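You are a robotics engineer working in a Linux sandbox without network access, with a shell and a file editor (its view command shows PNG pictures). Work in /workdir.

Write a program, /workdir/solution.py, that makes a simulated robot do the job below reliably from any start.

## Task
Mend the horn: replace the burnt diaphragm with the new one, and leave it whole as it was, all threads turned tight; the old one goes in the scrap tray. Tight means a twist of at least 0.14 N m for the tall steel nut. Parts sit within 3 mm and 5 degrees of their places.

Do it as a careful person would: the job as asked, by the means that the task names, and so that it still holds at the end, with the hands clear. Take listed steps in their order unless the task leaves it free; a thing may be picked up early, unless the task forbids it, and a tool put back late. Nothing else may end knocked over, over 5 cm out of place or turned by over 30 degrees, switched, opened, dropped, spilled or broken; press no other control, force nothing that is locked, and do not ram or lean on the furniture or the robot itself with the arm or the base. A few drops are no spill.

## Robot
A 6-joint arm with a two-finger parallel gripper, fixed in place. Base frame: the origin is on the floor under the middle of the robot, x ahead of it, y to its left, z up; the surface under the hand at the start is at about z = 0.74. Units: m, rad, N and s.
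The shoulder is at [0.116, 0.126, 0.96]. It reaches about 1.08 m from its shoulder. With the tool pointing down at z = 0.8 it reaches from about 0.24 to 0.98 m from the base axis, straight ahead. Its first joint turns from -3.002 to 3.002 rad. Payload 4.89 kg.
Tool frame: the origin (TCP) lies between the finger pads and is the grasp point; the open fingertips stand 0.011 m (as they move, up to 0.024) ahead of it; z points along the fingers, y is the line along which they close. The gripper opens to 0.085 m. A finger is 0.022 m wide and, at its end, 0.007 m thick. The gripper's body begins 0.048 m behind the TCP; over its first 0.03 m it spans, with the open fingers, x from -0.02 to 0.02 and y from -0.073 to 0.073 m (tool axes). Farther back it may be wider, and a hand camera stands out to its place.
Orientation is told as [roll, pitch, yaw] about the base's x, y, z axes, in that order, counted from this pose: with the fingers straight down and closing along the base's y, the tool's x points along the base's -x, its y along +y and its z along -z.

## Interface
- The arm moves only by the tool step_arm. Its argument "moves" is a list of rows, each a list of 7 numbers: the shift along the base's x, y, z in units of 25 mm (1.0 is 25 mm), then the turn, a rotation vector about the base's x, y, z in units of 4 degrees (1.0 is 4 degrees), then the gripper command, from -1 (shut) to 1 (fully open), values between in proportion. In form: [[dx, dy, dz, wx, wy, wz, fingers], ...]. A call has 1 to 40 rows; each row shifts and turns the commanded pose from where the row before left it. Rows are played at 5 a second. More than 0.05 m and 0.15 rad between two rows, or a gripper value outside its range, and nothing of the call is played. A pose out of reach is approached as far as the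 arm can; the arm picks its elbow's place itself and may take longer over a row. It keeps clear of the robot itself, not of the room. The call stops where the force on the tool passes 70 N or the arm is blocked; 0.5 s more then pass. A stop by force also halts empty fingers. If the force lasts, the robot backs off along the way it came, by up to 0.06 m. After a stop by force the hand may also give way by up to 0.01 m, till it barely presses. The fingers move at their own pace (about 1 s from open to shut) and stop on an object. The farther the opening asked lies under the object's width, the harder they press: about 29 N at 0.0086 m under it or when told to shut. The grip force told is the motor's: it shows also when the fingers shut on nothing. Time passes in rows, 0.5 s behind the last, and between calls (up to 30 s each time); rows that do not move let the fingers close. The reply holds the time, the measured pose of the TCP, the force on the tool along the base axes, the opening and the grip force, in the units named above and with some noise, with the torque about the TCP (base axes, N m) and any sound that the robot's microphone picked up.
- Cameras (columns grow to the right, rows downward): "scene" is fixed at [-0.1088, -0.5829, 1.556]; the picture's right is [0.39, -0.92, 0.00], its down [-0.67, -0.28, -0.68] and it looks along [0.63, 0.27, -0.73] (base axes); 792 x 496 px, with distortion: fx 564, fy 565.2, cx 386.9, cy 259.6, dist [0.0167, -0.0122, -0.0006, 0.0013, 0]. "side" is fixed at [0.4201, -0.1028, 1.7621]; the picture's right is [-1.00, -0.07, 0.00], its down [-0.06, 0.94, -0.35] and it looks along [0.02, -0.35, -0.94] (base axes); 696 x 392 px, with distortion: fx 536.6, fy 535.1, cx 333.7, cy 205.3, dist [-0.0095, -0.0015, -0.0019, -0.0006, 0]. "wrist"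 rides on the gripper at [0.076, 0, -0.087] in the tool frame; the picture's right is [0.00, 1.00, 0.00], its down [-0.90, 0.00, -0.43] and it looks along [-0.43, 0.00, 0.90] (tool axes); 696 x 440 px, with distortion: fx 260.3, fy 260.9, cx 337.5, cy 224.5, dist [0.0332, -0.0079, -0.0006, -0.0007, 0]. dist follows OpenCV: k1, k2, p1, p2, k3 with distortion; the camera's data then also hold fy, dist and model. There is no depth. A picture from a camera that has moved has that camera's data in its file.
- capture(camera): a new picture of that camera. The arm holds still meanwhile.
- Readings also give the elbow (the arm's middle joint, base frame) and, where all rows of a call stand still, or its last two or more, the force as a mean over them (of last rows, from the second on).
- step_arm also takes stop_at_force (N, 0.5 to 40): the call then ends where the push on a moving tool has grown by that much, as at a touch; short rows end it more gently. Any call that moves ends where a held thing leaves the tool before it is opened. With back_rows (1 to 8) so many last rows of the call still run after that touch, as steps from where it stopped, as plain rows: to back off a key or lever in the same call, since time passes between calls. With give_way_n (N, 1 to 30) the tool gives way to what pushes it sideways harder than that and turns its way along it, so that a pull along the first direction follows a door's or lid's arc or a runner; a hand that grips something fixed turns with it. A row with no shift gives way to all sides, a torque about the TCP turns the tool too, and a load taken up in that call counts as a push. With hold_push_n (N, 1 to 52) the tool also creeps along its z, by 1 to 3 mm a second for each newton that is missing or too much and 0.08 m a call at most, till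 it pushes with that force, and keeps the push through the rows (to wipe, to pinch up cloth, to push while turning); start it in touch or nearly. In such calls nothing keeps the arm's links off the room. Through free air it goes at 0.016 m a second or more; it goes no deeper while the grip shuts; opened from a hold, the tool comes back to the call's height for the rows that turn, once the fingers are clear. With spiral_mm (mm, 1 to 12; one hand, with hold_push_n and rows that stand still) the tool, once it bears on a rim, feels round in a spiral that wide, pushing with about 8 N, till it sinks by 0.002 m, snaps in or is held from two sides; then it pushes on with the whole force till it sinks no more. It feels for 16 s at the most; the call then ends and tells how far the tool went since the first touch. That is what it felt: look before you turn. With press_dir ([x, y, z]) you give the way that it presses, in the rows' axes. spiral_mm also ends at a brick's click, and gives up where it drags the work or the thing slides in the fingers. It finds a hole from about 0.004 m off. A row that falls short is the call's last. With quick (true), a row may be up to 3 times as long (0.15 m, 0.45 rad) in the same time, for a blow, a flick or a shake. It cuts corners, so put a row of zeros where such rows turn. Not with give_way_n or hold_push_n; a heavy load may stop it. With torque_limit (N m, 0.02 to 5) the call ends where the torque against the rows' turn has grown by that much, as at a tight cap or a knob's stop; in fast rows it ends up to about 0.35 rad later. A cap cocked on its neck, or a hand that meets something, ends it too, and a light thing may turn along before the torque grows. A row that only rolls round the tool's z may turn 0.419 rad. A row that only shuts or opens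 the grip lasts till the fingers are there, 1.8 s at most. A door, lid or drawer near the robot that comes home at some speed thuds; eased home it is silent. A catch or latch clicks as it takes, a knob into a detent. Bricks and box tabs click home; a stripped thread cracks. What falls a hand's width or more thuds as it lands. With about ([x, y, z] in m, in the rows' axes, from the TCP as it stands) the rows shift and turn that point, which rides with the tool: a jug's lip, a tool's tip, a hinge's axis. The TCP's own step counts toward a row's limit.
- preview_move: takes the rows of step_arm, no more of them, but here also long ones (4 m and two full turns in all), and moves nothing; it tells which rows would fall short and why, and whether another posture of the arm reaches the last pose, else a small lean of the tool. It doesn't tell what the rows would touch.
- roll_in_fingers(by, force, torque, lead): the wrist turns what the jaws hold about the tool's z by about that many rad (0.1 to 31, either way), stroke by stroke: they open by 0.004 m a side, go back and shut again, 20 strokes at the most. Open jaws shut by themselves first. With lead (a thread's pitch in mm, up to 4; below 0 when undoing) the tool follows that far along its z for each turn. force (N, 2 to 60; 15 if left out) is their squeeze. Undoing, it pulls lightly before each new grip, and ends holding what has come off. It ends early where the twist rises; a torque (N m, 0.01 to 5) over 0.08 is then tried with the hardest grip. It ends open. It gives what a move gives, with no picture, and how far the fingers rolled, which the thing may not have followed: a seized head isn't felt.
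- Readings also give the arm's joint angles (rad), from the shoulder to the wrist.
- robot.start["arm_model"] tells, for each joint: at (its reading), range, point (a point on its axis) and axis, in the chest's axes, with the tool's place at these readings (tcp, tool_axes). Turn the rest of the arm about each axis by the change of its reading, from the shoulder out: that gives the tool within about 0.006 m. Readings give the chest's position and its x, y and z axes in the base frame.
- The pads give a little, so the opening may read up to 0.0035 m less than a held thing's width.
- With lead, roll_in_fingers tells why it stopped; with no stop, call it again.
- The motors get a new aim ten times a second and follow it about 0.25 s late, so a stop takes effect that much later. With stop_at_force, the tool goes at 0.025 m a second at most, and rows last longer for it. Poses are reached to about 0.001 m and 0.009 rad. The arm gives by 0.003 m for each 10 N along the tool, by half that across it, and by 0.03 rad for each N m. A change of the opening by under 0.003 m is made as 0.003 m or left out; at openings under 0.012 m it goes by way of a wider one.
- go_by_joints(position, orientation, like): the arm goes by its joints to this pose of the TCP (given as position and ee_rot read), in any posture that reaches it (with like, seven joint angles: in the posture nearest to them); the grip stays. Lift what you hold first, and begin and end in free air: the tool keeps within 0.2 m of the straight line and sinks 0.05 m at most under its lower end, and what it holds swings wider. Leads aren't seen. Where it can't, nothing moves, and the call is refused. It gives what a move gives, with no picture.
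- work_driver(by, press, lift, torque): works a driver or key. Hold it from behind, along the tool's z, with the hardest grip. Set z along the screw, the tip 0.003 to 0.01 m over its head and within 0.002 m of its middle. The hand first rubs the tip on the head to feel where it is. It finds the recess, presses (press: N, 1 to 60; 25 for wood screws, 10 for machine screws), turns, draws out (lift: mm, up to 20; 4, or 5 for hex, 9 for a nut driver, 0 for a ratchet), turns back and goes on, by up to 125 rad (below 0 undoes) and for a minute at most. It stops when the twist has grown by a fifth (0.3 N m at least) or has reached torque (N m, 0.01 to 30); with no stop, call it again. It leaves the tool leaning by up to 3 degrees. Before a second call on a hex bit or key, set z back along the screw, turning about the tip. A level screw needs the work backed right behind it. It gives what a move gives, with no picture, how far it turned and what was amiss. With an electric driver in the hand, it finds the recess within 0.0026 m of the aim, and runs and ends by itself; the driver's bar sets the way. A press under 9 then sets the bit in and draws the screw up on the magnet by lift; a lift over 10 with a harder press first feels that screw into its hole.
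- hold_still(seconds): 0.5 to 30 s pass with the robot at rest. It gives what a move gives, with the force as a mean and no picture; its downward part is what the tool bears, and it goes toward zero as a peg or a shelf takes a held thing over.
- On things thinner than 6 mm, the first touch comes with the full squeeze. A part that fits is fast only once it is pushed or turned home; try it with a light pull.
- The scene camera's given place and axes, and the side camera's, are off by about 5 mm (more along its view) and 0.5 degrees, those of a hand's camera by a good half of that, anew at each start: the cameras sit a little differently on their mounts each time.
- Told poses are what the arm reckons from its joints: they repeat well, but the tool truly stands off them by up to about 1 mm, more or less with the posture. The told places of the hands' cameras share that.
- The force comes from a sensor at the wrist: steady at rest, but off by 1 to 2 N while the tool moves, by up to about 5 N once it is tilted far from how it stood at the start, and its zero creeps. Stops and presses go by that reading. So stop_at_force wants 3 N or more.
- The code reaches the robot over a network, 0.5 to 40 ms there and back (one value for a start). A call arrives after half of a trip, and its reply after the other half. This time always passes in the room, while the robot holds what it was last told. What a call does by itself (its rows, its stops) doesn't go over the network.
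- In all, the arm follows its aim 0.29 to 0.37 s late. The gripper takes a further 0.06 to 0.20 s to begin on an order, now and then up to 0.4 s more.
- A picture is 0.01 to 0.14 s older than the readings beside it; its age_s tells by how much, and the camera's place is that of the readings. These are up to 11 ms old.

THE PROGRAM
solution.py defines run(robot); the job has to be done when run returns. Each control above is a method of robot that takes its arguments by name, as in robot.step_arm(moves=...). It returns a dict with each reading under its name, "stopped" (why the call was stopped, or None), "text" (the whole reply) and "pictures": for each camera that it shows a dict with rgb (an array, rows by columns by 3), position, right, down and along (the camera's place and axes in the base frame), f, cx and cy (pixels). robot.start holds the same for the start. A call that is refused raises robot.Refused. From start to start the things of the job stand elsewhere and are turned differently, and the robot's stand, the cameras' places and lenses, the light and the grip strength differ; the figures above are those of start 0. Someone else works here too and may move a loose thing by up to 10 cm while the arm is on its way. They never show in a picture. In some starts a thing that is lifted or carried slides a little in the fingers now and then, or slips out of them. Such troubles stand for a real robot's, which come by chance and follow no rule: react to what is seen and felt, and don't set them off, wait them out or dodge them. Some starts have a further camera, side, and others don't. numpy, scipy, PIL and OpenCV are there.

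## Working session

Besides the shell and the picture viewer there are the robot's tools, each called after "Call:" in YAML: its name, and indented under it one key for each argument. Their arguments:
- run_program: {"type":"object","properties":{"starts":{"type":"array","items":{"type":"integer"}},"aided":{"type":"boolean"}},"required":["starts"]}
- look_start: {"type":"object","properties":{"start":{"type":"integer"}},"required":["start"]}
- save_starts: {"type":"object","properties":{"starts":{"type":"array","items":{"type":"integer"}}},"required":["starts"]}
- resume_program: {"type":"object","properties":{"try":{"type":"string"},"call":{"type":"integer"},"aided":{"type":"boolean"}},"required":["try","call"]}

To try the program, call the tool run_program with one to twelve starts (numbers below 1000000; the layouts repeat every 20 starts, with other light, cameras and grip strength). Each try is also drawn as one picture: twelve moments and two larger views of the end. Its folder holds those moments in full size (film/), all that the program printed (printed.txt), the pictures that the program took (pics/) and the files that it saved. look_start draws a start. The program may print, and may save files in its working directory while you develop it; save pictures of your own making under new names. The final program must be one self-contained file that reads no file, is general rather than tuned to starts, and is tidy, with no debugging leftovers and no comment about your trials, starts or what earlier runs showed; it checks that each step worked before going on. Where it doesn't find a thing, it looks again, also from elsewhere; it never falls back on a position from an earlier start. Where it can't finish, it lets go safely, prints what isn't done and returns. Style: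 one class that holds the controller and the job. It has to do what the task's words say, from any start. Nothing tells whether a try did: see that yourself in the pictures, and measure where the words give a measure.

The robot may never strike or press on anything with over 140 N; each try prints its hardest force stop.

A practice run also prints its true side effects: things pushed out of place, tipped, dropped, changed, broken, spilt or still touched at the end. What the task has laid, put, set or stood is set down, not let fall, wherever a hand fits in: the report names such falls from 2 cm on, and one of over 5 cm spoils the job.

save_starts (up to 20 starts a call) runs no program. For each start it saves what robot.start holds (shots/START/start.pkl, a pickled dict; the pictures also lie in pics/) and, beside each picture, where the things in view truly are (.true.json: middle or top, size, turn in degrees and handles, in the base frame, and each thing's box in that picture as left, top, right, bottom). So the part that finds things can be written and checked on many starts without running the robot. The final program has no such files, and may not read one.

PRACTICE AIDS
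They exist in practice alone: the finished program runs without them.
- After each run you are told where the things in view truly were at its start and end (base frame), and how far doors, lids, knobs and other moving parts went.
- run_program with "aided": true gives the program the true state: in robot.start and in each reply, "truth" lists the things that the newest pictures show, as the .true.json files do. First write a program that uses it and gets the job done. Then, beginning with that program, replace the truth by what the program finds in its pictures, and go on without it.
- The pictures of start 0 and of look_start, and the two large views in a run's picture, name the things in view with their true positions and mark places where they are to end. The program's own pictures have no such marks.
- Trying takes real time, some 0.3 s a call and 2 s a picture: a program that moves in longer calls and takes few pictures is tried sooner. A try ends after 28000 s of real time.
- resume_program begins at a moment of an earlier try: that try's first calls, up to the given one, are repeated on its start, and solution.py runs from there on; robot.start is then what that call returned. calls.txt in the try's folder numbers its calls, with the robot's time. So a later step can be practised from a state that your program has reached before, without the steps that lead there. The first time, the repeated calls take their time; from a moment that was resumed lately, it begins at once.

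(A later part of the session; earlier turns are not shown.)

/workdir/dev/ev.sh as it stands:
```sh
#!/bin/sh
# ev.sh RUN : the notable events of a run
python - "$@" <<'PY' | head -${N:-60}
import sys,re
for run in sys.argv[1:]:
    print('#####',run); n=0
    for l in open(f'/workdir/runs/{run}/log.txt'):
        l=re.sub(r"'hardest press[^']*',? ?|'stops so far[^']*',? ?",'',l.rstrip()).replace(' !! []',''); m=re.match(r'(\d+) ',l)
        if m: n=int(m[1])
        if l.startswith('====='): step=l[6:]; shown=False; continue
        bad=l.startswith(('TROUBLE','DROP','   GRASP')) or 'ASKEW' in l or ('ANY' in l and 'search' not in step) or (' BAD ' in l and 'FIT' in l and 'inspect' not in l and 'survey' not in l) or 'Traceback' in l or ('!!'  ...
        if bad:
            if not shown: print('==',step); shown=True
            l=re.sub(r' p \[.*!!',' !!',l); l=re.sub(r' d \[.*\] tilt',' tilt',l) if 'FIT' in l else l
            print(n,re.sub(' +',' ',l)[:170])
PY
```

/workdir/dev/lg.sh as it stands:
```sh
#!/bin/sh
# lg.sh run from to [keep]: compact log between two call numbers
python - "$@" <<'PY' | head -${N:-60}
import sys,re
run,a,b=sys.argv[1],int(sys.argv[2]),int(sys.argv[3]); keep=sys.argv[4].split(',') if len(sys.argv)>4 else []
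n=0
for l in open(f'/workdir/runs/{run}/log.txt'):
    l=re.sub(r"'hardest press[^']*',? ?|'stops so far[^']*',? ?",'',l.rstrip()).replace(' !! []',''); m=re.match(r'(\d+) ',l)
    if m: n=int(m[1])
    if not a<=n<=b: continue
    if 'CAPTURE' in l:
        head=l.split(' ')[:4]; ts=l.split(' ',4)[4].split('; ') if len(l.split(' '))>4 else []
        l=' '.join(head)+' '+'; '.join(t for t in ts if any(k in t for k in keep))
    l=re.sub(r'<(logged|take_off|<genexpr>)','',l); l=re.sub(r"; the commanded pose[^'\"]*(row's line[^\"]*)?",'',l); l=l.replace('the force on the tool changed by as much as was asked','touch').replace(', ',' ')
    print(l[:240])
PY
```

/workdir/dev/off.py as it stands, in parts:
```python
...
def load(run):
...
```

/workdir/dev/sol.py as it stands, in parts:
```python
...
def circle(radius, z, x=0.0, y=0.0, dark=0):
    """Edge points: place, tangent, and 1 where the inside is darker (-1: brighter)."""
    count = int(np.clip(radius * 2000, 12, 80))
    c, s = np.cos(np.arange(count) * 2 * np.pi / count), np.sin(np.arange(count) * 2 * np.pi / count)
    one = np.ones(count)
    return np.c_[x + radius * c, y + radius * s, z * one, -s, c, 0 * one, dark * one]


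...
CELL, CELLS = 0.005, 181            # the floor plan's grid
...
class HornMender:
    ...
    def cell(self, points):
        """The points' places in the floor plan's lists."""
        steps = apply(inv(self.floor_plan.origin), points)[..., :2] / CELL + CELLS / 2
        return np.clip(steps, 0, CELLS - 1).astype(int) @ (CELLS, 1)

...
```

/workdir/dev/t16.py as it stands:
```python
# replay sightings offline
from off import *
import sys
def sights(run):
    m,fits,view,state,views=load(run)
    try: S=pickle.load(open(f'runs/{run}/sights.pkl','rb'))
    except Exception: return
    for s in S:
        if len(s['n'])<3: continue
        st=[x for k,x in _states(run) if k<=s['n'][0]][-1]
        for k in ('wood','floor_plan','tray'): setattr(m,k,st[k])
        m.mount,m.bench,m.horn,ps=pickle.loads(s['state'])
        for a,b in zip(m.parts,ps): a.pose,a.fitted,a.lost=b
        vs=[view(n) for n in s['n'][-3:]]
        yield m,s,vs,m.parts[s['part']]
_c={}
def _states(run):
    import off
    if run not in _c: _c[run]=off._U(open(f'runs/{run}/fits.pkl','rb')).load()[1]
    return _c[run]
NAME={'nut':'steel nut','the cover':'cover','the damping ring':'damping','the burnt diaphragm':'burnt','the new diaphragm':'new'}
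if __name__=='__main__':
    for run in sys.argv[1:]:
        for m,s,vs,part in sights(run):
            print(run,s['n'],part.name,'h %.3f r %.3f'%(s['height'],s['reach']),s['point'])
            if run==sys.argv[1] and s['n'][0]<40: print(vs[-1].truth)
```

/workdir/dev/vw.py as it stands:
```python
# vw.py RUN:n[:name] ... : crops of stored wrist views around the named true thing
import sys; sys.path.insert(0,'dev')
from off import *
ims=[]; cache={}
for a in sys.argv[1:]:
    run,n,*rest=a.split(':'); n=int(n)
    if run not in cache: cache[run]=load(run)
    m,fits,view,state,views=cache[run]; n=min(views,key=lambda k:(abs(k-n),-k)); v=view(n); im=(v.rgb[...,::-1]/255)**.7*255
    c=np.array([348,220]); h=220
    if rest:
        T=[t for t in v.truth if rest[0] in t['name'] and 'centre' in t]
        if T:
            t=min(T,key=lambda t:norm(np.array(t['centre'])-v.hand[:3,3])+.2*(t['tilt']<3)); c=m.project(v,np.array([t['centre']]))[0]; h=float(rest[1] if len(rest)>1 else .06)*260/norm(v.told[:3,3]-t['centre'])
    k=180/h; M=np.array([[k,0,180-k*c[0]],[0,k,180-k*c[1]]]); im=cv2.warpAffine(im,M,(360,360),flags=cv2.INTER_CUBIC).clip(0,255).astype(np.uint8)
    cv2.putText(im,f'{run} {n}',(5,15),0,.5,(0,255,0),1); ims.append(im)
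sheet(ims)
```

Call:
run_program:
  starts: [1,12,3,7,9,18]
  aided: true

```text
start 1: the program ran to its end; ended at 1492 s after 831 calls; force stops 0; side effects: none; picture: runs/023_start1/film.png
truly, at the start (base frame, m): new diaphragm middle [0.499, 0.159, 0.773], turned -89.0 degrees; blue rear cover middle [0.584, 0.31, 0.864], turned -90.0 degrees; tall steel nut middle [0.626, 0.31, 0.866], turned -90.0 degrees; tall steel nut middle [0.563, 0.347, 0.866], turned -90.0 degrees; tall steel nut middle [0.563, 0.274, 0.866], turned -90.0 degrees; scrap tray top [0.562, -0.011, 0.744], turned -81.0 degrees; rubber pad middle [0.536, -0.23, 0.762], turned -90.0 degrees; black thumb nut middle [0.519, -0.158, 0.75], turned -90.0 degrees; black thumb nut middle [0.566, -0.158, 0.75], turned -90.0 degrees; clamp disc middle [0.622, -0.23, 0.762], turned -90.0 degrees; disc rest middle [0.579, -0.23, 0.75], turned -90.0 degrees; blue relay middle [0.616, -0.152, 0.753], turned -98.0 degrees; ring transformer middle [0.539, -0.325, 0.755], turned -90.0 degrees; wing nut middle [0.619, -0.325, 0.748], turned -60.0 degrees; scrap tray middle [0.562, -0.011, 0.751], turned -81.0 degrees
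truly, at the end (base frame, m): new diaphragm middle [0.584, 0.309, 0.851], turned -90.0 degrees; blue rear cover middle [0.583, 0.309, 0.864], turned -90.0 degrees; tall steel nut middle [0.626, 0.309, 0.866], turned -174.0 degrees; tall steel nut middle [0.563, 0.346, 0.866], turned 21.0 degrees; tall steel nut middle [0.563, 0.273, 0.866], turned 4.0 degrees; burnt diaphragm middle [0.563, -0.011, 0.753], turned -107.0 degrees; scrap tray top [0.562, -0.011, 0.744], turned -81.0 degrees; horn body middle [0.584, 0.309, 0.799], turned -90.0 degrees; green spares carton middle [0.499, 0.159, 0.752], turned -114.0 degrees; scrap tray middle [0.562, -0.011, 0.751], turned -81.0 degrees
Trying again: nut 1 has left the fingers
Trying again: nut 1 has left the fingers
Trying again: nut 1 has left the fingers
Trying again: the cover has left the fingers
Trying again: nut 1 has left the fingers
The horn is mended.

start 12: the program ran to its end; ended at 2867 s after 1360 calls; force stops 0; side effects: none; picture: runs/023_start12/film.png
truly, at the start (base frame, m): new diaphragm middle [0.549, -0.384, 0.773], turned -108.0 degrees; blue rear cover middle [0.667, -0.3, 0.864], turned -135.0 degrees; tall steel nut middle [0.697, -0.33, 0.866], turned -135.0 degrees; tall steel nut middle [0.678, -0.259, 0.866], turned -135.0 degrees; tall steel nut middle [0.627, -0.311, 0.866], turned -135.0 degrees; scrap tray top [0.508, -0.563, 0.744], turned -134.0 degrees
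truly, at the end (base frame, m): new diaphragm middle [0.54, -0.381, 0.773], turned -106.0 degrees; blue rear cover middle [0.667, -0.3, 0.864], turned -135.0 degrees; tall steel nut middle [0.586, -0.396, 0.749], turned -54.0 degrees; tall steel nut middle [0.678, -0.259, 0.866], turned -135.0 degrees; tall steel nut middle [0.627, -0.311, 0.866], turned -135.0 degrees; scrap tray top [0.508, -0.563, 0.744], turned -134.0 degrees; horn body middle [0.668, -0.3, 0.799], turned -135.0 degrees; green spares carton middle [0.532, -0.381, 0.752], turned -130.0 degrees; horn tweeter leaflet middle [0.71, -0.651, 0.873], turned -145.0 degrees; scrap tray middle [0.508, -0.563, 0.751], turned -134.0 degrees
Trying again: nut 1 has left the fingers
Trying again: the fingers met something on their way to nut 1
Trying again: nut 1 could not be made out from close by
Trying again: the fingers met something on their way to nut 1
Trying again: the fingers met something on their way to nut 1
Trying again: the fingers met something on their way to nut 1
Trying again: nut 1 could not be made out from close by
Trying again: the fingers met something on their way to nut 1
Trying again: nut 1 could not be made out from close by
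Trying again: nut 1 could not be made out from close by
Trying again: nut 1 could not be made out from close by
Trying again: nut 1 could not be made out from close by
Trying again: nut 1 could not be made out from close by
Trying again: nut 1 could not be made out from close by
Trying again: nut 1 could not be made out from close by
Stopped: nut 1 could not be made out from close by. Not done: taking off nut 1, taking off nut 2, taking off nut 3, taking off the cover, taking off the damping ring, scrapping the burnt diaphragm, putting on the new diaphragm, putting on the damping ring, putting on the cover, screwing on nut 1, screwing on nut 2, screwing on nut 3, checking nut 1, checking nut 2, checking nut 3

start 3: the program ran to its end; ended at 4548 s after 2341 calls; force stops 0; side effects: stereo amp leaflet was pushed out of place; amp board main was pushed out of place; picture: runs/023_start3/film.png
truly, at the start (base frame, m): new diaphragm middle [0.516, 0.072, 0.773], turned -67.0 degrees; blue rear cover middle [0.584, 0.26, 0.864], turned -90.0 degrees; tall steel nut middle [0.626, 0.26, 0.866], turned -90.0 degrees; tall steel nut middle [0.563, 0.296, 0.866], turned -90.0 degrees; tall steel nut middle [0.563, 0.224, 0.866], turned -90.0 degrees; scrap tray top [0.53, -0.06, 0.744], turned -70.0 degrees; horn body middle [0.584, 0.26, 0.799], turned -90.0 degrees
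truly, at the end (base frame, m): new diaphragm middle [0.584, 0.26, 0.851], turned -90.0 degrees; orange damping ring middle [0.335, 0.189, 0.745], turned -80.0 degrees; blue rear cover middle [0.414, 0.389, 0.759], turned -59.0 degrees; tall steel nut middle [0.419, 0.214, 0.756], turned 1.0 degrees; tall steel nut middle [0.414, 0.274, 0.756], turned 30.0 degrees; tall steel nut middle [0.425, 0.16, 0.756], turned -132.0 degrees; burnt diaphragm middle [0.532, -0.061, 0.753], turned -114.0 degrees; scrap tray top [0.53, -0.06, 0.744], turned -70.0 degrees; green spares carton middle [0.516, 0.072, 0.752], turned -92.0 degrees; horn body middle [0.584, 0.26, 0.799], turned -90.0 degrees; scrap tray middle [0.53, -0.06, 0.751], turned -70.0 degrees
Trying again: nut 1 has left the fingers
Trying again: nut 1 has left the fingers
Trying again: nut 2 has left the fingers
Trying again: the burnt diaphragm has left the fingers
Trying again: the new diaphragm has left the fingers
Trying again: the new diaphragm is nowhere to be seen
Trying again: the new diaphragm is nowhere to be seen
Trying again: the new diaphragm is nowhere to be seen
Trying again: the new diaphragm is nowhere to be seen
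Trying again: the new diaphragm is nowhere to be seen
Trying again: the new diaphragm is nowhere to be seen
Trying again: the new diaphragm is nowhere to be seen
Trying again: the hand met something on its way down
Trying again: the new diaphragm is nowhere to be seen
Trying again: the new diaphragm is nowhere to be seen
Trying again: the new diaphragm is nowhere to be seen
Trying again: the new diaphragm is nowhere to be seen
Trying again: the new diaphragm is nowhere to be seen
Trying again: the new diaphragm is nowhere to be seen
Stopped: the new diaphragm is nowhere to be seen. Not done: putting on the new diaphragm, putting on the damping ring, putting on the cover, screwing on nut 1, screwing on nut 2, screwing on nut 3, checking nut 1, checking nut 2, checking nut 3

start 7: the program ran to its end; ended at 1312 s after 716 calls; force stops 0; side effects: none; picture: runs/023_start7/film.png
truly, at the start (base frame, m): new diaphragm middle [0.58, -0.002, 0.773], turned -64.0 degrees; blue rear cover middle [0.584, 0.21, 0.864], turned -90.0 degrees; tall steel nut middle [0.626, 0.21, 0.866], turned -90.0 degrees; tall steel nut middle [0.563, 0.246, 0.866], turned -90.0 degrees; tall steel nut middle [0.563, 0.174, 0.866], turned -90.0 degrees; scrap tray top [0.444, -0.126, 0.744], turned -78.0 degrees; horn body middle [0.584, 0.21, 0.799], turned -90.0 degrees
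truly, at the end (base frame, m): new diaphragm middle [0.586, 0.21, 0.851], turned -90.0 degrees; blue rear cover middle [0.586, 0.21, 0.864], turned -90.0 degrees; tall steel nut middle [0.627, 0.21, 0.866], turned 6.0 degrees; tall steel nut middle [0.564, 0.246, 0.866], turned 0.0 degrees; tall steel nut middle [0.564, 0.174, 0.866], turned 13.0 degrees; burnt diaphragm middle [0.446, -0.127, 0.753], turned -127.0 degrees; scrap tray top [0.444, -0.126, 0.744], turned -78.0 degrees; horn body middle [0.585, 0.21, 0.799], turned -90.0 degrees; green spares carton middle [0.58, -0.002, 0.752], turned -89.0 degrees; horn tweeter leaflet middle [0.879, 0.058, 0.873], turned -79.0 degrees; scrap tray middle [0.444, -0.126, 0.751], turned -78.0 degrees
Trying again: the damping ring has left the fingers
Trying again: the cover has left the fingers
The horn is mended.

start 9: the program ran to its end; ended at 1379 s after 772 calls; force stops 0; side effects: none; picture: runs/023_start9/film.png
truly, at the start (base frame, m): new diaphragm middle [0.589, 0.083, 0.773], turned -49.0 degrees; blue rear cover middle [0.584, 0.26, 0.864], turned -90.0 degrees; tall steel nut middle [0.626, 0.26, 0.866], turned -90.0 degrees; tall steel nut middle [0.563, 0.296, 0.866], turned -90.0 degrees; tall steel nut middle [0.563, 0.224, 0.866], turned -90.0 degrees; scrap tray top [0.469, -0.066, 0.744], turned -107.0 degrees; horn body middle [0.584, 0.26, 0.799], turned -90.0 degrees; green spares carton middle [0.589, 0.083, 0.752], turned -74.0 degrees; scrap tray middle [0.469, -0.066, 0.751], turned -107.0 degrees; horn tweeter leaflet middle [0.879, 0.176, 0.873], turned -76.0 degrees
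truly, at the end (base frame, m): new diaphragm middle [0.584, 0.259, 0.851], turned -90.0 degrees; blue rear cover middle [0.584, 0.259, 0.864], turned -89.0 degrees; tall steel nut middle [0.626, 0.26, 0.866], turned -4.0 degrees; tall steel nut middle [0.563, 0.296, 0.866], turned -170.0 degrees; tall steel nut middle [0.563, 0.223, 0.866], turned 0.0 degrees; burnt diaphragm middle [0.469, -0.066, 0.753], turned -119.0 degrees; scrap tray top [0.469, -0.066, 0.744], turned -107.0 degrees; horn body middle [0.584, 0.26, 0.799], turned -90.0 degrees; green spares carton middle [0.589, 0.083, 0.752], turned -74.0 degrees; horn tweeter leaflet middle [0.879, 0.176, 0.873], turned -76.0 degrees; scrap tray middle [0.469, -0.066, 0.751], turned -107.0 degrees
Trying again: nut 2 has left the fingers
Trying again: nut 3 has left the fingers
Trying again: the new diaphragm has left the fingers
Trying again: the cover has left the fingers
The horn is mended.

start 18: the program ran to its end; ended at 3910 s after 1888 calls; force stops 0; side effects: none; picture: runs/023_start18/film.png
truly, at the start (base frame, m): new diaphragm middle [0.689, -0.347, 0.773], turned -146.0 degrees; blue rear cover middle [0.774, -0.194, 0.864], turned -135.0 degrees; tall steel nut middle [0.803, -0.223, 0.866], turned -135.0 degrees; tall steel nut middle [0.784, -0.153, 0.866], turned -135.0 degrees; tall steel nut middle [0.733, -0.205, 0.866], turned -135.0 degrees; scrap tray top [0.507, -0.365, 0.744], turned -142.0 degrees; scrap tray middle [0.507, -0.365, 0.751], turned -142.0 degrees; black thumb nut middle [0.397, -0.479, 0.75], turned -135.0 degrees; green spares carton middle [0.689, -0.347, 0.752], turned -171.0 degrees; black thumb nut middle [0.43, -0.512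, 0.75], turned -135.0 degrees; blue relay middle [0.47, -0.543, 0.753], turned -143.0 degrees; rubber pad middle [0.358, -0.542, 0.762], turned -135.0 degrees; horn body middle [0.774, -0.194, 0.799], turned -135.0 degrees; disc rest middle [0.388, -0.572, 0.75], turned -135.0 degrees; clamp disc middle [0.419, -0.602, 0.762], turned -135.0 degrees
truly, at the end (base frame, m): new diaphragm middle [0.689, -0.347, 0.773], turned -146.0 degrees; blue rear cover middle [0.774, -0.194, 0.864], turned -135.0 degrees; tall steel nut middle [0.617, -0.123, 0.756], turned -138.0 degrees; tall steel nut middle [0.682, -0.049, 0.749], turned 95.0 degrees; tall steel nut middle [0.733, -0.205, 0.866], turned -135.0 degrees; scrap tray top [0.507, -0.365, 0.744], turned -142.0 degrees; horn body middle [0.774, -0.194, 0.799], turned -135.0 degrees; green spares carton middle [0.689, -0.347, 0.752], turned -171.0 degrees; scrap tray middle [0.507, -0.365, 0.751], turned -142.0 degrees
Trying again: nut 1 has left the fingers
Trying again: nut 2 has left the fingers
Trying again: nut 2 could not be made out from close by
Trying again: nut 2 could not be made out from close by
Trying again: nut 2 could not be made out from close by
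Trying again: nut 2 could not be made out from close by
Trying again: nut 2 could not be made out from close by
Trying again: nut 2 could not be made out from close by
Trying again: nut 2 could not be made out from close by
Trying again: nut 2 could not be made out from close by
Trying again: nut 2 could not be made out from close by
Trying again: nut 2 could not be made out from close by
Trying again: nut 2 could not be made out from close by
Trying again: nut 2 could not be made out from close by
Trying again: nut 2 could not be made out from close by
Trying again: nut 2 could not be made out from close by
Stopped: nut 2 could not be made out from close by. Not done: taking off nut 2, taking off nut 3, taking off the cover, taking off the damping ring, scrapping the burnt diaphragm, putting on the new diaphragm, putting on the damping ring, putting on the cover, screwing on nut 1, screwing on nut 2, screwing on nut 3, checking nut 1, checking nut 2, checking nut 3
```

```bash
cd /workdir; N=28 sh dev/ev.sh 023_start18; N=50 sh dev/ev.sh 023_start12
```

```text
##### 023_start18
== take_off ['nut 1']
104 DROP nut 1 move<travel<set_down<park<take_off<logged from [-146.82 -38.75 64.4 ]
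105 105 185.3 play<move<travel<set_down 1 !! ['heard: thud']
106 TROUBLE RuntimeError('nut 1 has left the fingers')
118  ANY high: 1
129  ANY close merit 0.74 nut 1 at [ 644. -118. 760.] tilt 1 true ([0.643, -0.118, 0.756], 0)
== take_off ['nut 2']
204 DROP nut 2 move<travel<set_down<park<take_off<logged from [-170.3 -5.6 64.7]
205 205 375.6 play<move<travel<set_down 1 !! ['heard: thud']
206 TROUBLE RuntimeError('nut 2 has left the fingers')
218  ANY high: 3
229  ANY close merit 0.63 nut 2 at [686. -49. 750.] tilt 90 true ([0.682, -0.049, 0.749], 90)
229  GRASP nut 2 at [-178.46 25.3 -95.75] tilt 90 cost 3.2 lean 0.95 roll -0.2 overlap 0.0016
235  FIT steel nut measure<approach<pick BAD shape 0.66 col 0.39 seen 1.14 tilt 90.0 ERR [ 0.61 -0.15 0.65] yaw 90.4 tilt 90
237 237 440.9 play<move<rise<travel 13 !! ['out of reach, approached as far as the arm can: row 7 (row 7: joint 3 at its end (1 is at the shoulder); short by 0.019 m and 0.0 
248  ANY high: 2
259  ANY close merit 0.66 nut 2 at [686. -49. 750.] tilt 90 true ([0.682, -0.049, 0.749], 90)
259  GRASP nut 2 at [-178.26 25.19 -95.75] tilt 90 cost 3.2 lean 0.95 roll -0.2 overlap 0.0016
265  FIT steel nut measure<approach<pick BAD shape 0.65 col 0.39 seen 1.11 tilt 90.0 ERR [0.74 0.44 0.65] yaw 88.7 tilt 90
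267 267 502.9 play<move<rise<travel 13 !! ['out of reach, approached as far as the arm can: row 7 (row 7: joint 3 at its end (1 is at the shoulder); short by 0.025 m and 0.0 
278  ANY high: 2
289  ANY close merit 0.62 nut 2 at [686. -49. 750.] tilt 90 true ([0.682, -0.049, 0.749], 90)
289  GRASP nut 2 at [-178.3 25.2 -95.75] tilt 90 cost 3.2 lean 0.95 roll -0.2 overlap 0.0016
295  FIT steel nut measure<approach<pick BAD shape 0.67 col 0.33 seen 1.14 tilt 90.0 ERR [0.7 0.23 0.65] yaw 89.8 tilt 90
297 297 564.4 play<move<rise<travel 13 !! ['out of reach, approached as far as the arm can: row 7 (row 7: joint 3 at its end (1 is at the shoulder); short by 0.025 m and 0.0 
308  ANY high: 2
319  ANY close merit 0.64 nut 2 at [686. -49. 750.] tilt 90 true ([0.682, -0.049, 0.749], 90)
##### 023_start12
== take_off ['nut 1']
102 DROP nut 1 move<travel<park<take_off<logged from [ -4.39 -15.75 65.9 ]
103 103 175.7 play<move<travel<park 1 !! ['heard: thud']
104 TROUBLE RuntimeError('nut 1 has left the fingers')
116  ANY high: 4
127  ANY close merit 0.61 nut 1 at [ 589. -395. 750.] tilt 90 true ([0.586, -0.396, 0.749], 90)
127  GRASP nut 1 at [ 8.2 -142.19 -95.75] tilt 90 cost 34.2 lean 0.60 roll -1.5 overlap 0.0727
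136 TROUBLE RuntimeError('the fingers met something on their way to nut 1')
136  GRASP nut 1 at [ 8.53 -142.44 -95.75] tilt 90 cost 34.2 lean 0.60 roll 1.6 overlap 0.0727
141  FIT steel nut measure<approach<pick BAD shape 0.67 col 0.45 seen 1.15 tilt 90.0 ERR [ 0.6 -0.8 0.85] yaw -92.1 tilt 90
153  ANY high: 4
164  ANY close merit 0.59 nut 1 at [ 589. -394. 750.] tilt 90 true ([0.586, -0.396, 0.749], 90)
164  GRASP nut 1 at [ 8.14 -142.16 -95.75] tilt 90 cost 34.2 lean 0.60 roll 1.6 overlap 0.0727
169  FIT steel nut measure<approach<pick BAD shape 0.68 col 0.31 seen 1.15 tilt 90.0 ERR [ 0.5 -0.84 0.85] yaw 87.7 tilt 90
181  ANY high: 4
192  ANY close merit 0.60 nut 1 at [ 589. -395. 751.] tilt 90 true ([0.586, -0.396, 0.749], 90)
192  GRASP nut 1 at [ 8.29 -142.22 -95.75] tilt 90 cost 34.2 lean 0.60 roll 1.6 overlap 0.0727
197  FIT steel nut measure<approach<pick BAD shape 0.66 col 0.34 seen 1.15 tilt 90.0 ERR [ 0.45 -1.13 0.85] yaw -92.3 tilt 90
209  ANY high: 4
220  ANY close merit 0.59 nut 1 at [ 589. -394. 750.] tilt 90 true ([0.586, -0.396, 0.749], 90)
220  GRASP nut 1 at [ 8.3 -142.16 -95.75] tilt 90 cost 34.2 lean 0.60 roll 1.6 overlap 0.0727
225  FIT steel nut measure<approach<pick BAD shape 0.61 col 0.40 seen 1.15 tilt 90.0 ERR [ 0.14 -1. 0.85] yaw 87.9 tilt 90
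225 TROUBLE RuntimeError('nut 1 could not be made out from close by')
237  ANY high: 4
248  ANY close merit 0.59 nut 1 at [ 589. -394. 750.] tilt 90 true ([0.586, -0.396, 0.749], 90)
248  GRASP nut 1 at [ 8.06 -142.08 -95.75] tilt 90 cost 34.2 lean 0.60 roll 1.6 overlap 0.0727
253  FIT steel nut measure<approach<pick BAD shape 0.64 col 0.44 seen 1.15 tilt 90.0 ERR [ 0.42 -1.01 0.85] yaw 88.0 tilt 90
265  ANY high: 4
276  ANY close merit 0.60 nut 1 at [ 589. -394. 750.] tilt 89 true ([0.586, -0.396, 0.749], 90)
276  GRASP nut 1 at [ 7.94 -142.07 -95.75] tilt 90 cost 34.2 lean 0.60 roll 1.6 overlap 0.0727
285 TROUBLE RuntimeError('the fingers met something on their way to nut 1')
285  GRASP nut 1 at [ 8.04 -142.44 -95.75] tilt 90 cost 37.8 lean 0.60 roll 1.7 overlap 0.0754
289  FIT steel nut measure<approach<pick BAD shape 0.66 col 0.18 seen 1.07 tilt 90.0 ERR [ 0.48 -0.95 0.85] yaw 88.2 tilt 90
301  ANY high: 4
312  ANY close merit 0.62 nut 1 at [ 589. -395. 750.] tilt 90 true ([0.586, -0.396, 0.749], 90)
312  GRASP nut 1 at [ 8.06 -141.97 -95.75] tilt 90 cost 37.8 lean 0.60 roll 1.7 overlap 0.0754
317  FIT steel nut measure<approach<pick BAD shape 0.66 col 0.11 seen 1.07 tilt 90.0 ERR [ 0.72 -0.81 0.85] yaw -91.7 tilt 90
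329  ANY high: 4
340  ANY close merit 0.27 nut 1 at [ 673. -559. 755.] tilt 72 true ([0.586, -0.396, 0.749], 90)
352  ANY close merit 0.61 nut 1 at [ 590. -394. 751.] tilt 84 true ([0.586, -0.396, 0.749], 90)
352  GRASP nut 1 at [ 7.76 -141.11 -95.75] tilt 90 cost 37.9 lean 0.60 roll -1.5 overlap 0.0727
361 TROUBLE RuntimeError('the fingers met something on their way to nut 1')
361 DROP (drag) nut 1
380  ANY high: 2
391  ANY close merit 0.60 nut 1 at [ 589. -395. 750.] tilt 89 true ([0.586, -0.396, 0.749], 90)
391  GRASP nut 1 at [ 8.14 -142.14 -95.75] tilt 90 cost 34.2 lean 0.60 roll -1.5 overlap 0.0727
400 TROUBLE RuntimeError('the fingers met something on their way to nut 1')
400  GRASP nut 1 at [ 8.53 -142.53 -95.75] tilt 90 cost 34.2 lean 0.60 roll 1.6 overlap 0.0727
405  FIT steel nut measure<approach<pick BAD shape 0.66 col 0.44 seen 1.15 tilt 90.0 ERR [ 0.35 -0.97 0.85] yaw -92.5 tilt 90Traceback (most recent call last):
  File "<stdin>", line 12, in <module>
BrokenPipeError: [Errno 32] Broken pipe
```

```bash
cd /workdir && N=400 sh dev/ev.sh 023_start3 | awk '/put_on/{p=1} p' | head -30;  N=4000 sh dev/ev.sh 023_start3 | grep -v ANY | tail -12
```

```text
== put_on ['the new diaphragm']
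464 DROP the new diaphragm move<travel<bring_to_seat<put_on<logged from [ 0.23 -0.13 87.53]
466 TROUBLE RuntimeError('the new diaphragm has left the fingers')
478  ANY high: 1
489  ANY close merit 0.30 the new diaphragm at [736. 168. 771.] tilt 89 true ([0.584, 0.26, 0.851], 0)
500  ANY high: 5
511  ANY close merit 0.32 the new diaphragm at [745. -57. 774.] tilt 90 true ([0.532, -0.061, 0.753], 0)
523  ANY close merit 0.33 the new diaphragm at [ 748. -137. 774.] tilt 95 true ([0.532, -0.061, 0.753], 0)
536  ANY close merit 0.27 the new diaphragm at [715. 60. 761.] tilt 89 true ([0.532, -0.061, 0.753], 0)
547  ANY high: 6
558  ANY close merit 0.28 the new diaphragm at [527. 352. 776.] tilt 88 true ([0.584, 0.26, 0.851], 0)
570  ANY close merit 0.27 the new diaphragm at [258. 430. 768.] tilt 117 true ([0.584, 0.26, 0.851], 0)
582  ANY close merit 0.21 the new diaphragm at [423. 204. 766.] tilt 68 true ([0.584, 0.26, 0.851], 0)
593  ANY high: 1
604  ANY close merit 0.16 the new diaphragm at [410. 143. 768.] tilt 68 true ([0.584, 0.26, 0.851], 0)
604 TROUBLE RuntimeError('the new diaphragm is nowhere to be seen')
616  ANY high: 2
627  ANY close merit 0.28 the new diaphragm at [715. 68. 775.] tilt 87 true ([0.532, -0.061, 0.753], 0)
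639  ANY close merit 0.31 the new diaphragm at [735. 119. 784.] tilt 95 true ([0.584, 0.26, 0.851], 0)
650  ANY high: 5
661  ANY close merit 0.30 the new diaphragm at [717. 24. 767.] tilt 90 true ([0.532, -0.061, 0.753], 0)
673  ANY close merit 0.26 the new diaphragm at [728. -35. 762.] tilt 90 true ([0.532, -0.061, 0.753], 0)
685  ANY close merit 0.36 the new diaphragm at [747. -79. 769.] tilt 89 true ([0.532, -0.061, 0.753], 0)
696  ANY high: 4
707  ANY close merit 0.34 the new diaphragm at [524. 342. 767.] tilt 98 true ([0.584, 0.26, 0.851], 0)
719  ANY close merit 0.24 the new diaphragm at [422. 206. 769.] tilt 66 true ([0.584, 0.26, 0.851], 0)
731  ANY close merit 0.18 the new diaphragm at [418. 265. 771.] tilt 86 true ([0.584, 0.26, 0.851], 0)
742  ANY high: 2
753  ANY close merit 0.28 the new diaphragm at [489. 208. 771.] tilt 67 true ([0.584, 0.26, 0.851], 0)
766  ANY close merit 0.18 the new diaphragm at [527. 170. 759.] tilt 73 true ([0.584, 0.26, 0.851], 0)
1454 TROUBLE RuntimeError('the new diaphragm is nowhere to be seen')
1583 TROUBLE RuntimeError('the hand met something on its way down')
1721 TROUBLE RuntimeError('the new diaphragm is nowhere to be seen')
1847 TROUBLE RuntimeError('the new diaphragm is nowhere to be seen')
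1975 TROUBLE RuntimeError('the new diaphragm is nowhere to be seen')
2090 2090 4063.9 play<feel<lower<travel 13 !! ["out of reach, approached as far as the arm can: row 4 (row 4: the arm would meet the robot's body; short by 0.01 m and 0.0 rad)
2091 2091 4064.8 play<move<travel<views_over 5 !! ["out of reach, approached as far as the arm can: row 1 (row 1: the arm would meet the robot's body; short by 0.032 m and 0.0
2095 2095 4068.4 play<spin<views_around<views_over 6 !! ["out of reach, approached as far as the arm can: row 4 (row 4: the arm would meet the robot's body; short by 0.0 m and
2098 2098 4071.4 play<spin<views_around<views_over 8 !! ["out of reach, approached as far as the arm can: row 6 (row 6: the arm would meet the robot's body; short by 0.0 m and
2113 TROUBLE RuntimeError('the new diaphragm is nowhere to be seen')
2227 TROUBLE RuntimeError('the new diaphragm is nowhere to be seen')
2340 TROUBLE RuntimeError('the new diaphragm is nowhere to be seen')
```

```bash
cd /workdir && N=14 sh dev/lg.sh 023_start12 361 372 nut | cut -c1-200; python dev/vw.py 023_start12:126:nut:90 023_start12:123:nut:90 023_start3:477:new:110 023_start3:474:new:110; N=9 sh dev/lg.sh 023_start3 1576 1584 | cut -c1-200; N=4000 sh dev/ev.sh 023_start3 | grep "ANY close" | awk '{print $10,$11,$12}' | tr -d '[].' | awk '{printf "%d,%d ", $1/50, $2/50}' | tr ' ' '\n' | sort | uniq -c | sort -rn | tr '\n' ' '
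```

```text
361 712.2 play<move<back_off<approach 5 p [0.6013 -0.422 0.7961] r [0.576 -0.181 0.503] q -1.559 F [-0.3 2.0 -0.3] Tz 0.04 w 0.0263 0.0
TROUBLE RuntimeError('the fingers met something on their way to nut 1')
DROP (drag) nut 1
362 713.5 play<fingers<drag_clear<drag_clear 1 p [0.6013 -0.4219 0.7961] r [0.576 -0.181 0.503] q -1.559 F [-0.4 2.0 -0.3] Tz 0.04 w 0.0 30.4
363 715.9 play<move<rise<travel 9 p [0.602 -0.422 0.9559] r [0.576 -0.182 0.501] q -1.559 F [-0.5 1.4 0.0] Tz 0.02 w 0.0 30.2
364 718.1 play<move<travel<drag_clear 8 p [0.5885 -0.3951 0.9559] r [0.004 -0.002 0.403] q -1.25 F [0.0 -0.3 0.0] Tz 0.0 w 0.0 30.8
365 724.8 play<feel<lower<travel 16 p [0.5889 -0.3953 0.8032] r [0.005 -0.002 0.403] q -1.25 F [-0.3 -0.1 0.2] Tz 0.02 w 0.0 30.5
366 728.6 play<feel<lower<drag_clear 21 p [0.5891 -0.3949 0.7827] r [0.005 -0.002 0.403] q -1.25 F [0.1 0.2 0.5] Tz 0.02 w 0.0 30.4 !! ["stopped in row 17: touch's line as far along as the tool got"]
367 732.0 play<feel<drag_clear<drag_clear 14 p [0.6169 -0.4232 0.783] r [0.005 -0.002 0.403] q -1.246 F [-0.6 0.3 0.1] Tz 0.0 w 0.0 30.8
368 733.9 play<move<rise<drag_clear 6 p [0.6169 -0.4234 0.8125] r [0.005 -0.002 0.403] q -1.246 F [-0.3 0.1 -0.2] Tz 0.0 w 0.0 30.2
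369 735.9 play<fingers<search<approach 1 p [0.6169 -0.4233 0.8125] r [0.005 -0.002 0.403] q -1.246 F [-0.3 0.1 -0.4] Tz 0.0 w 0.0851 0.0
370 738.9 play<move<rise<travel 12 p [0.6171 -0.4235 1.0504] r [0.005 -0.002 0.403] q -1.246 F [-0.5 0.1 -0.2] Tz 0.01 w 0.0851 0.0
371 741.9 play<move<travel<views_over 12 p [0.5915 -0.4474 1.0507] r [0.005 0.002 -0.89] q -0.005 F [-0.5 0.5 0.1] Tz 0.0 w 0.0851 0.0
372 742.7 play<spin<views_around<views_over 1 p [0.5915 -0.4473 1.0507] r [0.005 0.002 -0.899] q 0.003 F [-0.3 0.0 0.2] Tz 0.02 w 0.0851 0.1
1576 3013.5 play<views_around<views_over<search 2 p [0.464 0.1847 1.0505] r [0.0 0.003 -1.976] q 2.094 F [0.0 -1.6 0.7] Tz -0.03 w 0.0852 0.1
1577 3013.5 CAPTURE views_around<views_over<search<approach 
1578 3016.5 play<spin<views_around<views_over 11 p [0.4639 0.1848 1.0504] r [0.004 0.002 2.22] q -2.096 F [0.2 -1.6 0.3] Tz -0.01 w 0.0852 0.1
1579 3017.6 play<views_around<views_over<search 2 p [0.4639 0.1848 1.0504] r [0.004 0.002 2.218] q -2.094 F [0.3 -1.7 0.6] Tz -0.01 w 0.0852 0.1
1580 3017.6 CAPTURE views_around<views_over<search<approach 
   ANY high: 1
1581 3032.5 play<move<travel<views_over 16 p [0.5533 0.313 0.9553] r [0.002 0.002 0.347] q -0.014 F [-0.1 -1.9 0.5] Tz -0.02 w 0.0852 0.0
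1582 3037.0 play<feel<lower<travel 10 p [0.5537 0.3128 0.8694] r [-0.002 0.002 0.347] q -0.014 F [-0.6 -1.1 1.9] Tz -0.03 w 0.0852 0.5 !! ["stopped in row 10: touch's line as far along as the tool got
1583 3039.9 play<move<rise<travel 11 p [0.5534 0.3131 0.9553] r [0.001 0.002 0.348] q -0.014 F [0.2 -1.4 0.0] Tz -0.02 w 0.0852 0.1
     23 8,4      11 8,3       9 14,0       7 8,5       7 12,-5       6 9,4       4 15,-2       4 14,1       4 14,-1       4 10,6       3 5,17       2 9,5       2 8,2       2 4,5       2 15,-1       2 10,7       2 10,3       2 10,0       1 5,8       1 4,2       1 15,0       1 15,-4       1 15,-3       1 14,3       1 14,2       1 14,-2       1 13,5       1 12,5       1 11,6       1 11,5       1 11,4       1 10,5       1 10,4 
```

View /workdir/dev/a.png

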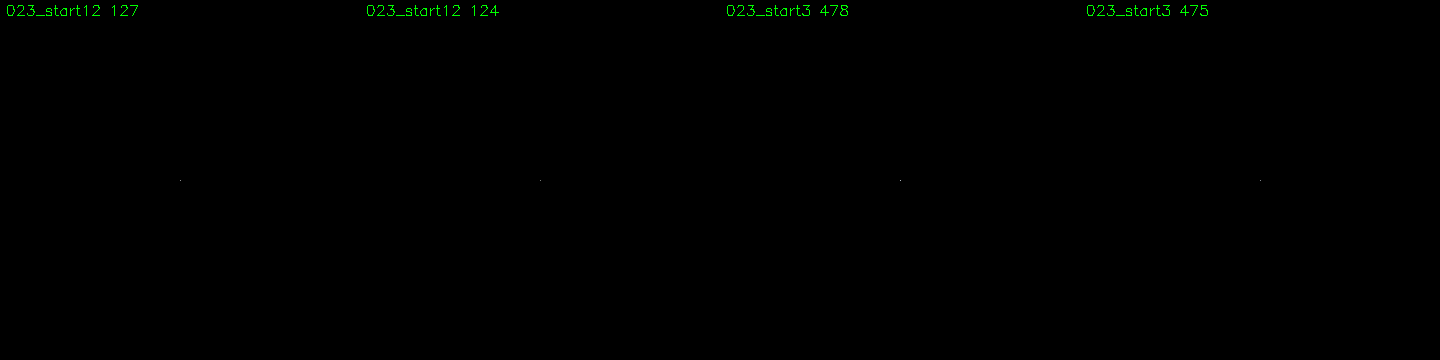

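View /workdir/runs/023_start3/film.png

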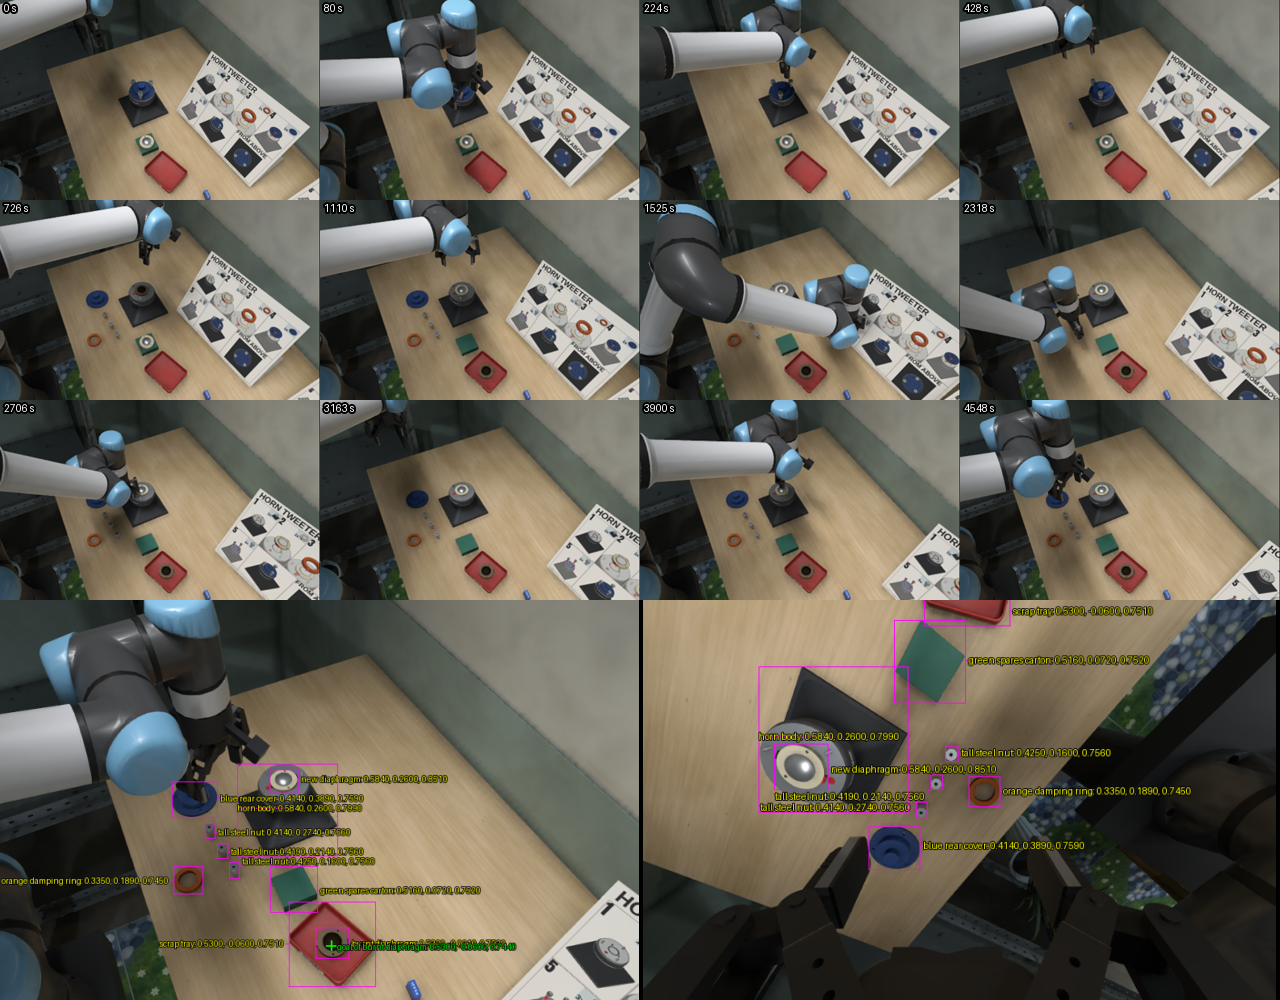

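```bash
cd /workdir && cat dev/vw.py | head -20; cat > dev/t20.py <<'E'
from t16 import *
run='023_start3'
m,fits,view,state,views=load(run); state(460)
last=None
for n,d in views.items():
    for t in d['truth']:
        if 'horn tweeter' in t['name']:
            if last is None or norm(np.subtract(t['centre'],last))>0.003: print(n,t['centre'],t['size'],t['yaw'],d['hand'][:3,3]); last=t['centre']
    if n>800: break
fp=m.floor_plan; im=np.dstack([fp.free*120,fp.large*100,np.clip((fp.tops-m.bench)*900,0,255)]).reshape(CELLS,CELLS,3).astype(np.uint8)
im=cv2.resize(im,None,fx=3,fy=3,interpolation=0)
for p in ([.736,.168],[.745,-.057],[.748,-.137],[.715,.06]):
    c=m.cell(np.array([*p,.74])); cv2.circle(im,(int(c%CELLS*3),int(c//CELLS*3)),4,(255,255,255),-1)
v=view(478); v2=view(489)
cv2.imwrite('dev/a.png',np.hstack([im[50:490],v2.rgb[...,::-1].astype(np.uint8)]))
E
python dev/t20.py;  N=40 sh dev/lg.sh 023_start3 479 550 | grep -E "travel" | cut -c1-150
```

```text
# vw.py RUN:n[:name] ... : crops of stored wrist views around the named true thing
import sys; sys.path.insert(0,'dev')
from off import *
ims=[]; cache={}
for a in sys.argv[1:]:
    run,n,*rest=a.split(':'); n=int(n)
    if run not in cache: cache[run]=load(run)
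    m,fits,view,state,views=cache[run]; n=min(views,key=lambda k:(abs(k-n),-k)); v=view(n); im=(v.rgb[...,::-1]/255)**.7*255
    c=np.array([348,220]); h=220
    if rest:
        T=[t for t in v.truth if rest[0] in t['name'] and 'centre' in t]
        if T:
            t=min(T,key=lambda t:norm(np.array(t['centre'])-v.hand[:3,3])+.2*(t['tilt']<3)); c=m.project(v,np.array([t['centre']]))[0]; h=float(rest[1] if len(rest)>1 else .06)*260/norm(v.told[:3,3]-t['centre'])
    k=180/h; M=np.array([[k,0,180-k*c[0]],[0,k,180-k*c[1]]]); im=cv2.warpAffine(im,M,(360,360),flags=cv2.INTER_CUBIC).clip(0,255).astype(np.uint8)
    cv2.putText(im,f'{run} {n}',(5,15),0,.5,(0,255,0),1); ims.append(im)
sheet(ims)
3 [0.834, -0.021, 0.873] [0.42, 0.193, 0.265] -81.0 [0.58 0.25 1.05]
486 [0.835, -0.08, 0.873] [0.42, 0.193, 0.265] -79.0 [0.73 0.17 0.86]
508 [0.846, -0.083, 0.873] [0.42, 0.193, 0.265] -80.0 [ 0.74 -0.05  0.84]
636 [0.848, -0.107, 0.873] [0.42, 0.193, 0.265] -78.0 [0.73 0.12 0.87]
682 [0.851, -0.108, 0.873] [0.42, 0.193, 0.265] -79.0 [ 0.75 -0.08  0.85]
798 [0.853, -0.139, 0.873] [0.42, 0.193, 0.265] -78.0 [0.73 0.09 0.86]
479 854.7 play<move<travel<views_over 19 p [0.7298 0.1699 0.956] r [0.0 0.002 0.065] q -0.01 F [-1.2 -0.2 0.3] Tz 0.01 w 0.0852 0.1
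480 859.2 play<feel<lower<travel 10 p [0.7302 0.1695 0.8612] r [0.0 0.0 0.065] q -0.012 F [-0.7 -0.4 0.3] Tz 0.0 w 0.0852 0.0
490 872.1 play<move<rise<travel 10 p [0.7297 0.1698 1.0506] r [0.002 -0.002 2.154] q -2.101 F [-0.6 -0.3 -0.1] Tz -0.02 w 0.0852 0.0
491 876.6 play<move<travel<views_over 19 p [0.6106 0.0746 1.0505] r [0.0 -0.003 -0.096] q -0.012 F [-0.7 0.2 0.7] Tz 0.0 w 0.0852 0.0
501 899.9 play<move<travel<views_over 19 p [0.7393 -0.0536 0.9559] r [0.0 0.002 -0.264] q -0.014 F [-0.7 0.3 0.5] Tz 0.0 w 0.0852 0.1
502 905.4 play<feel<lower<travel 12 p [0.7395 -0.0534 0.8368] r [0.0 0.002 -0.262] q -0.014 F [-0.8 -0.3 0.8] Tz 0.01 w 0.0852 0.1
512 917.8 play<move<rise<travel 7 p [0.7388 -0.0539 0.9556] r [0.005 0.0 1.82] q -2.098 F [-1.0 -0.2 -0.1] Tz -0.01 w 0.0852 0.0
513 922.1 play<move<travel<views_over 18 p [0.7471 -0.1356 0.9549] r [0.005 0.003 -0.372] q -0.016 F [-0.8 0.0 0.1] Tz 0.01 w 0.0852 0.0
514 927.6 play<feel<lower<travel 12 p [0.7474 -0.1356 0.8365] r [0.005 0.003 -0.372] q -0.017 F [-0.6 0.1 0.7] Tz 0.0 w 0.0852 0.1Exception ignored on flushing sys.stdout:
BrokenPipeError: [Errno 32] Broken pipe
```

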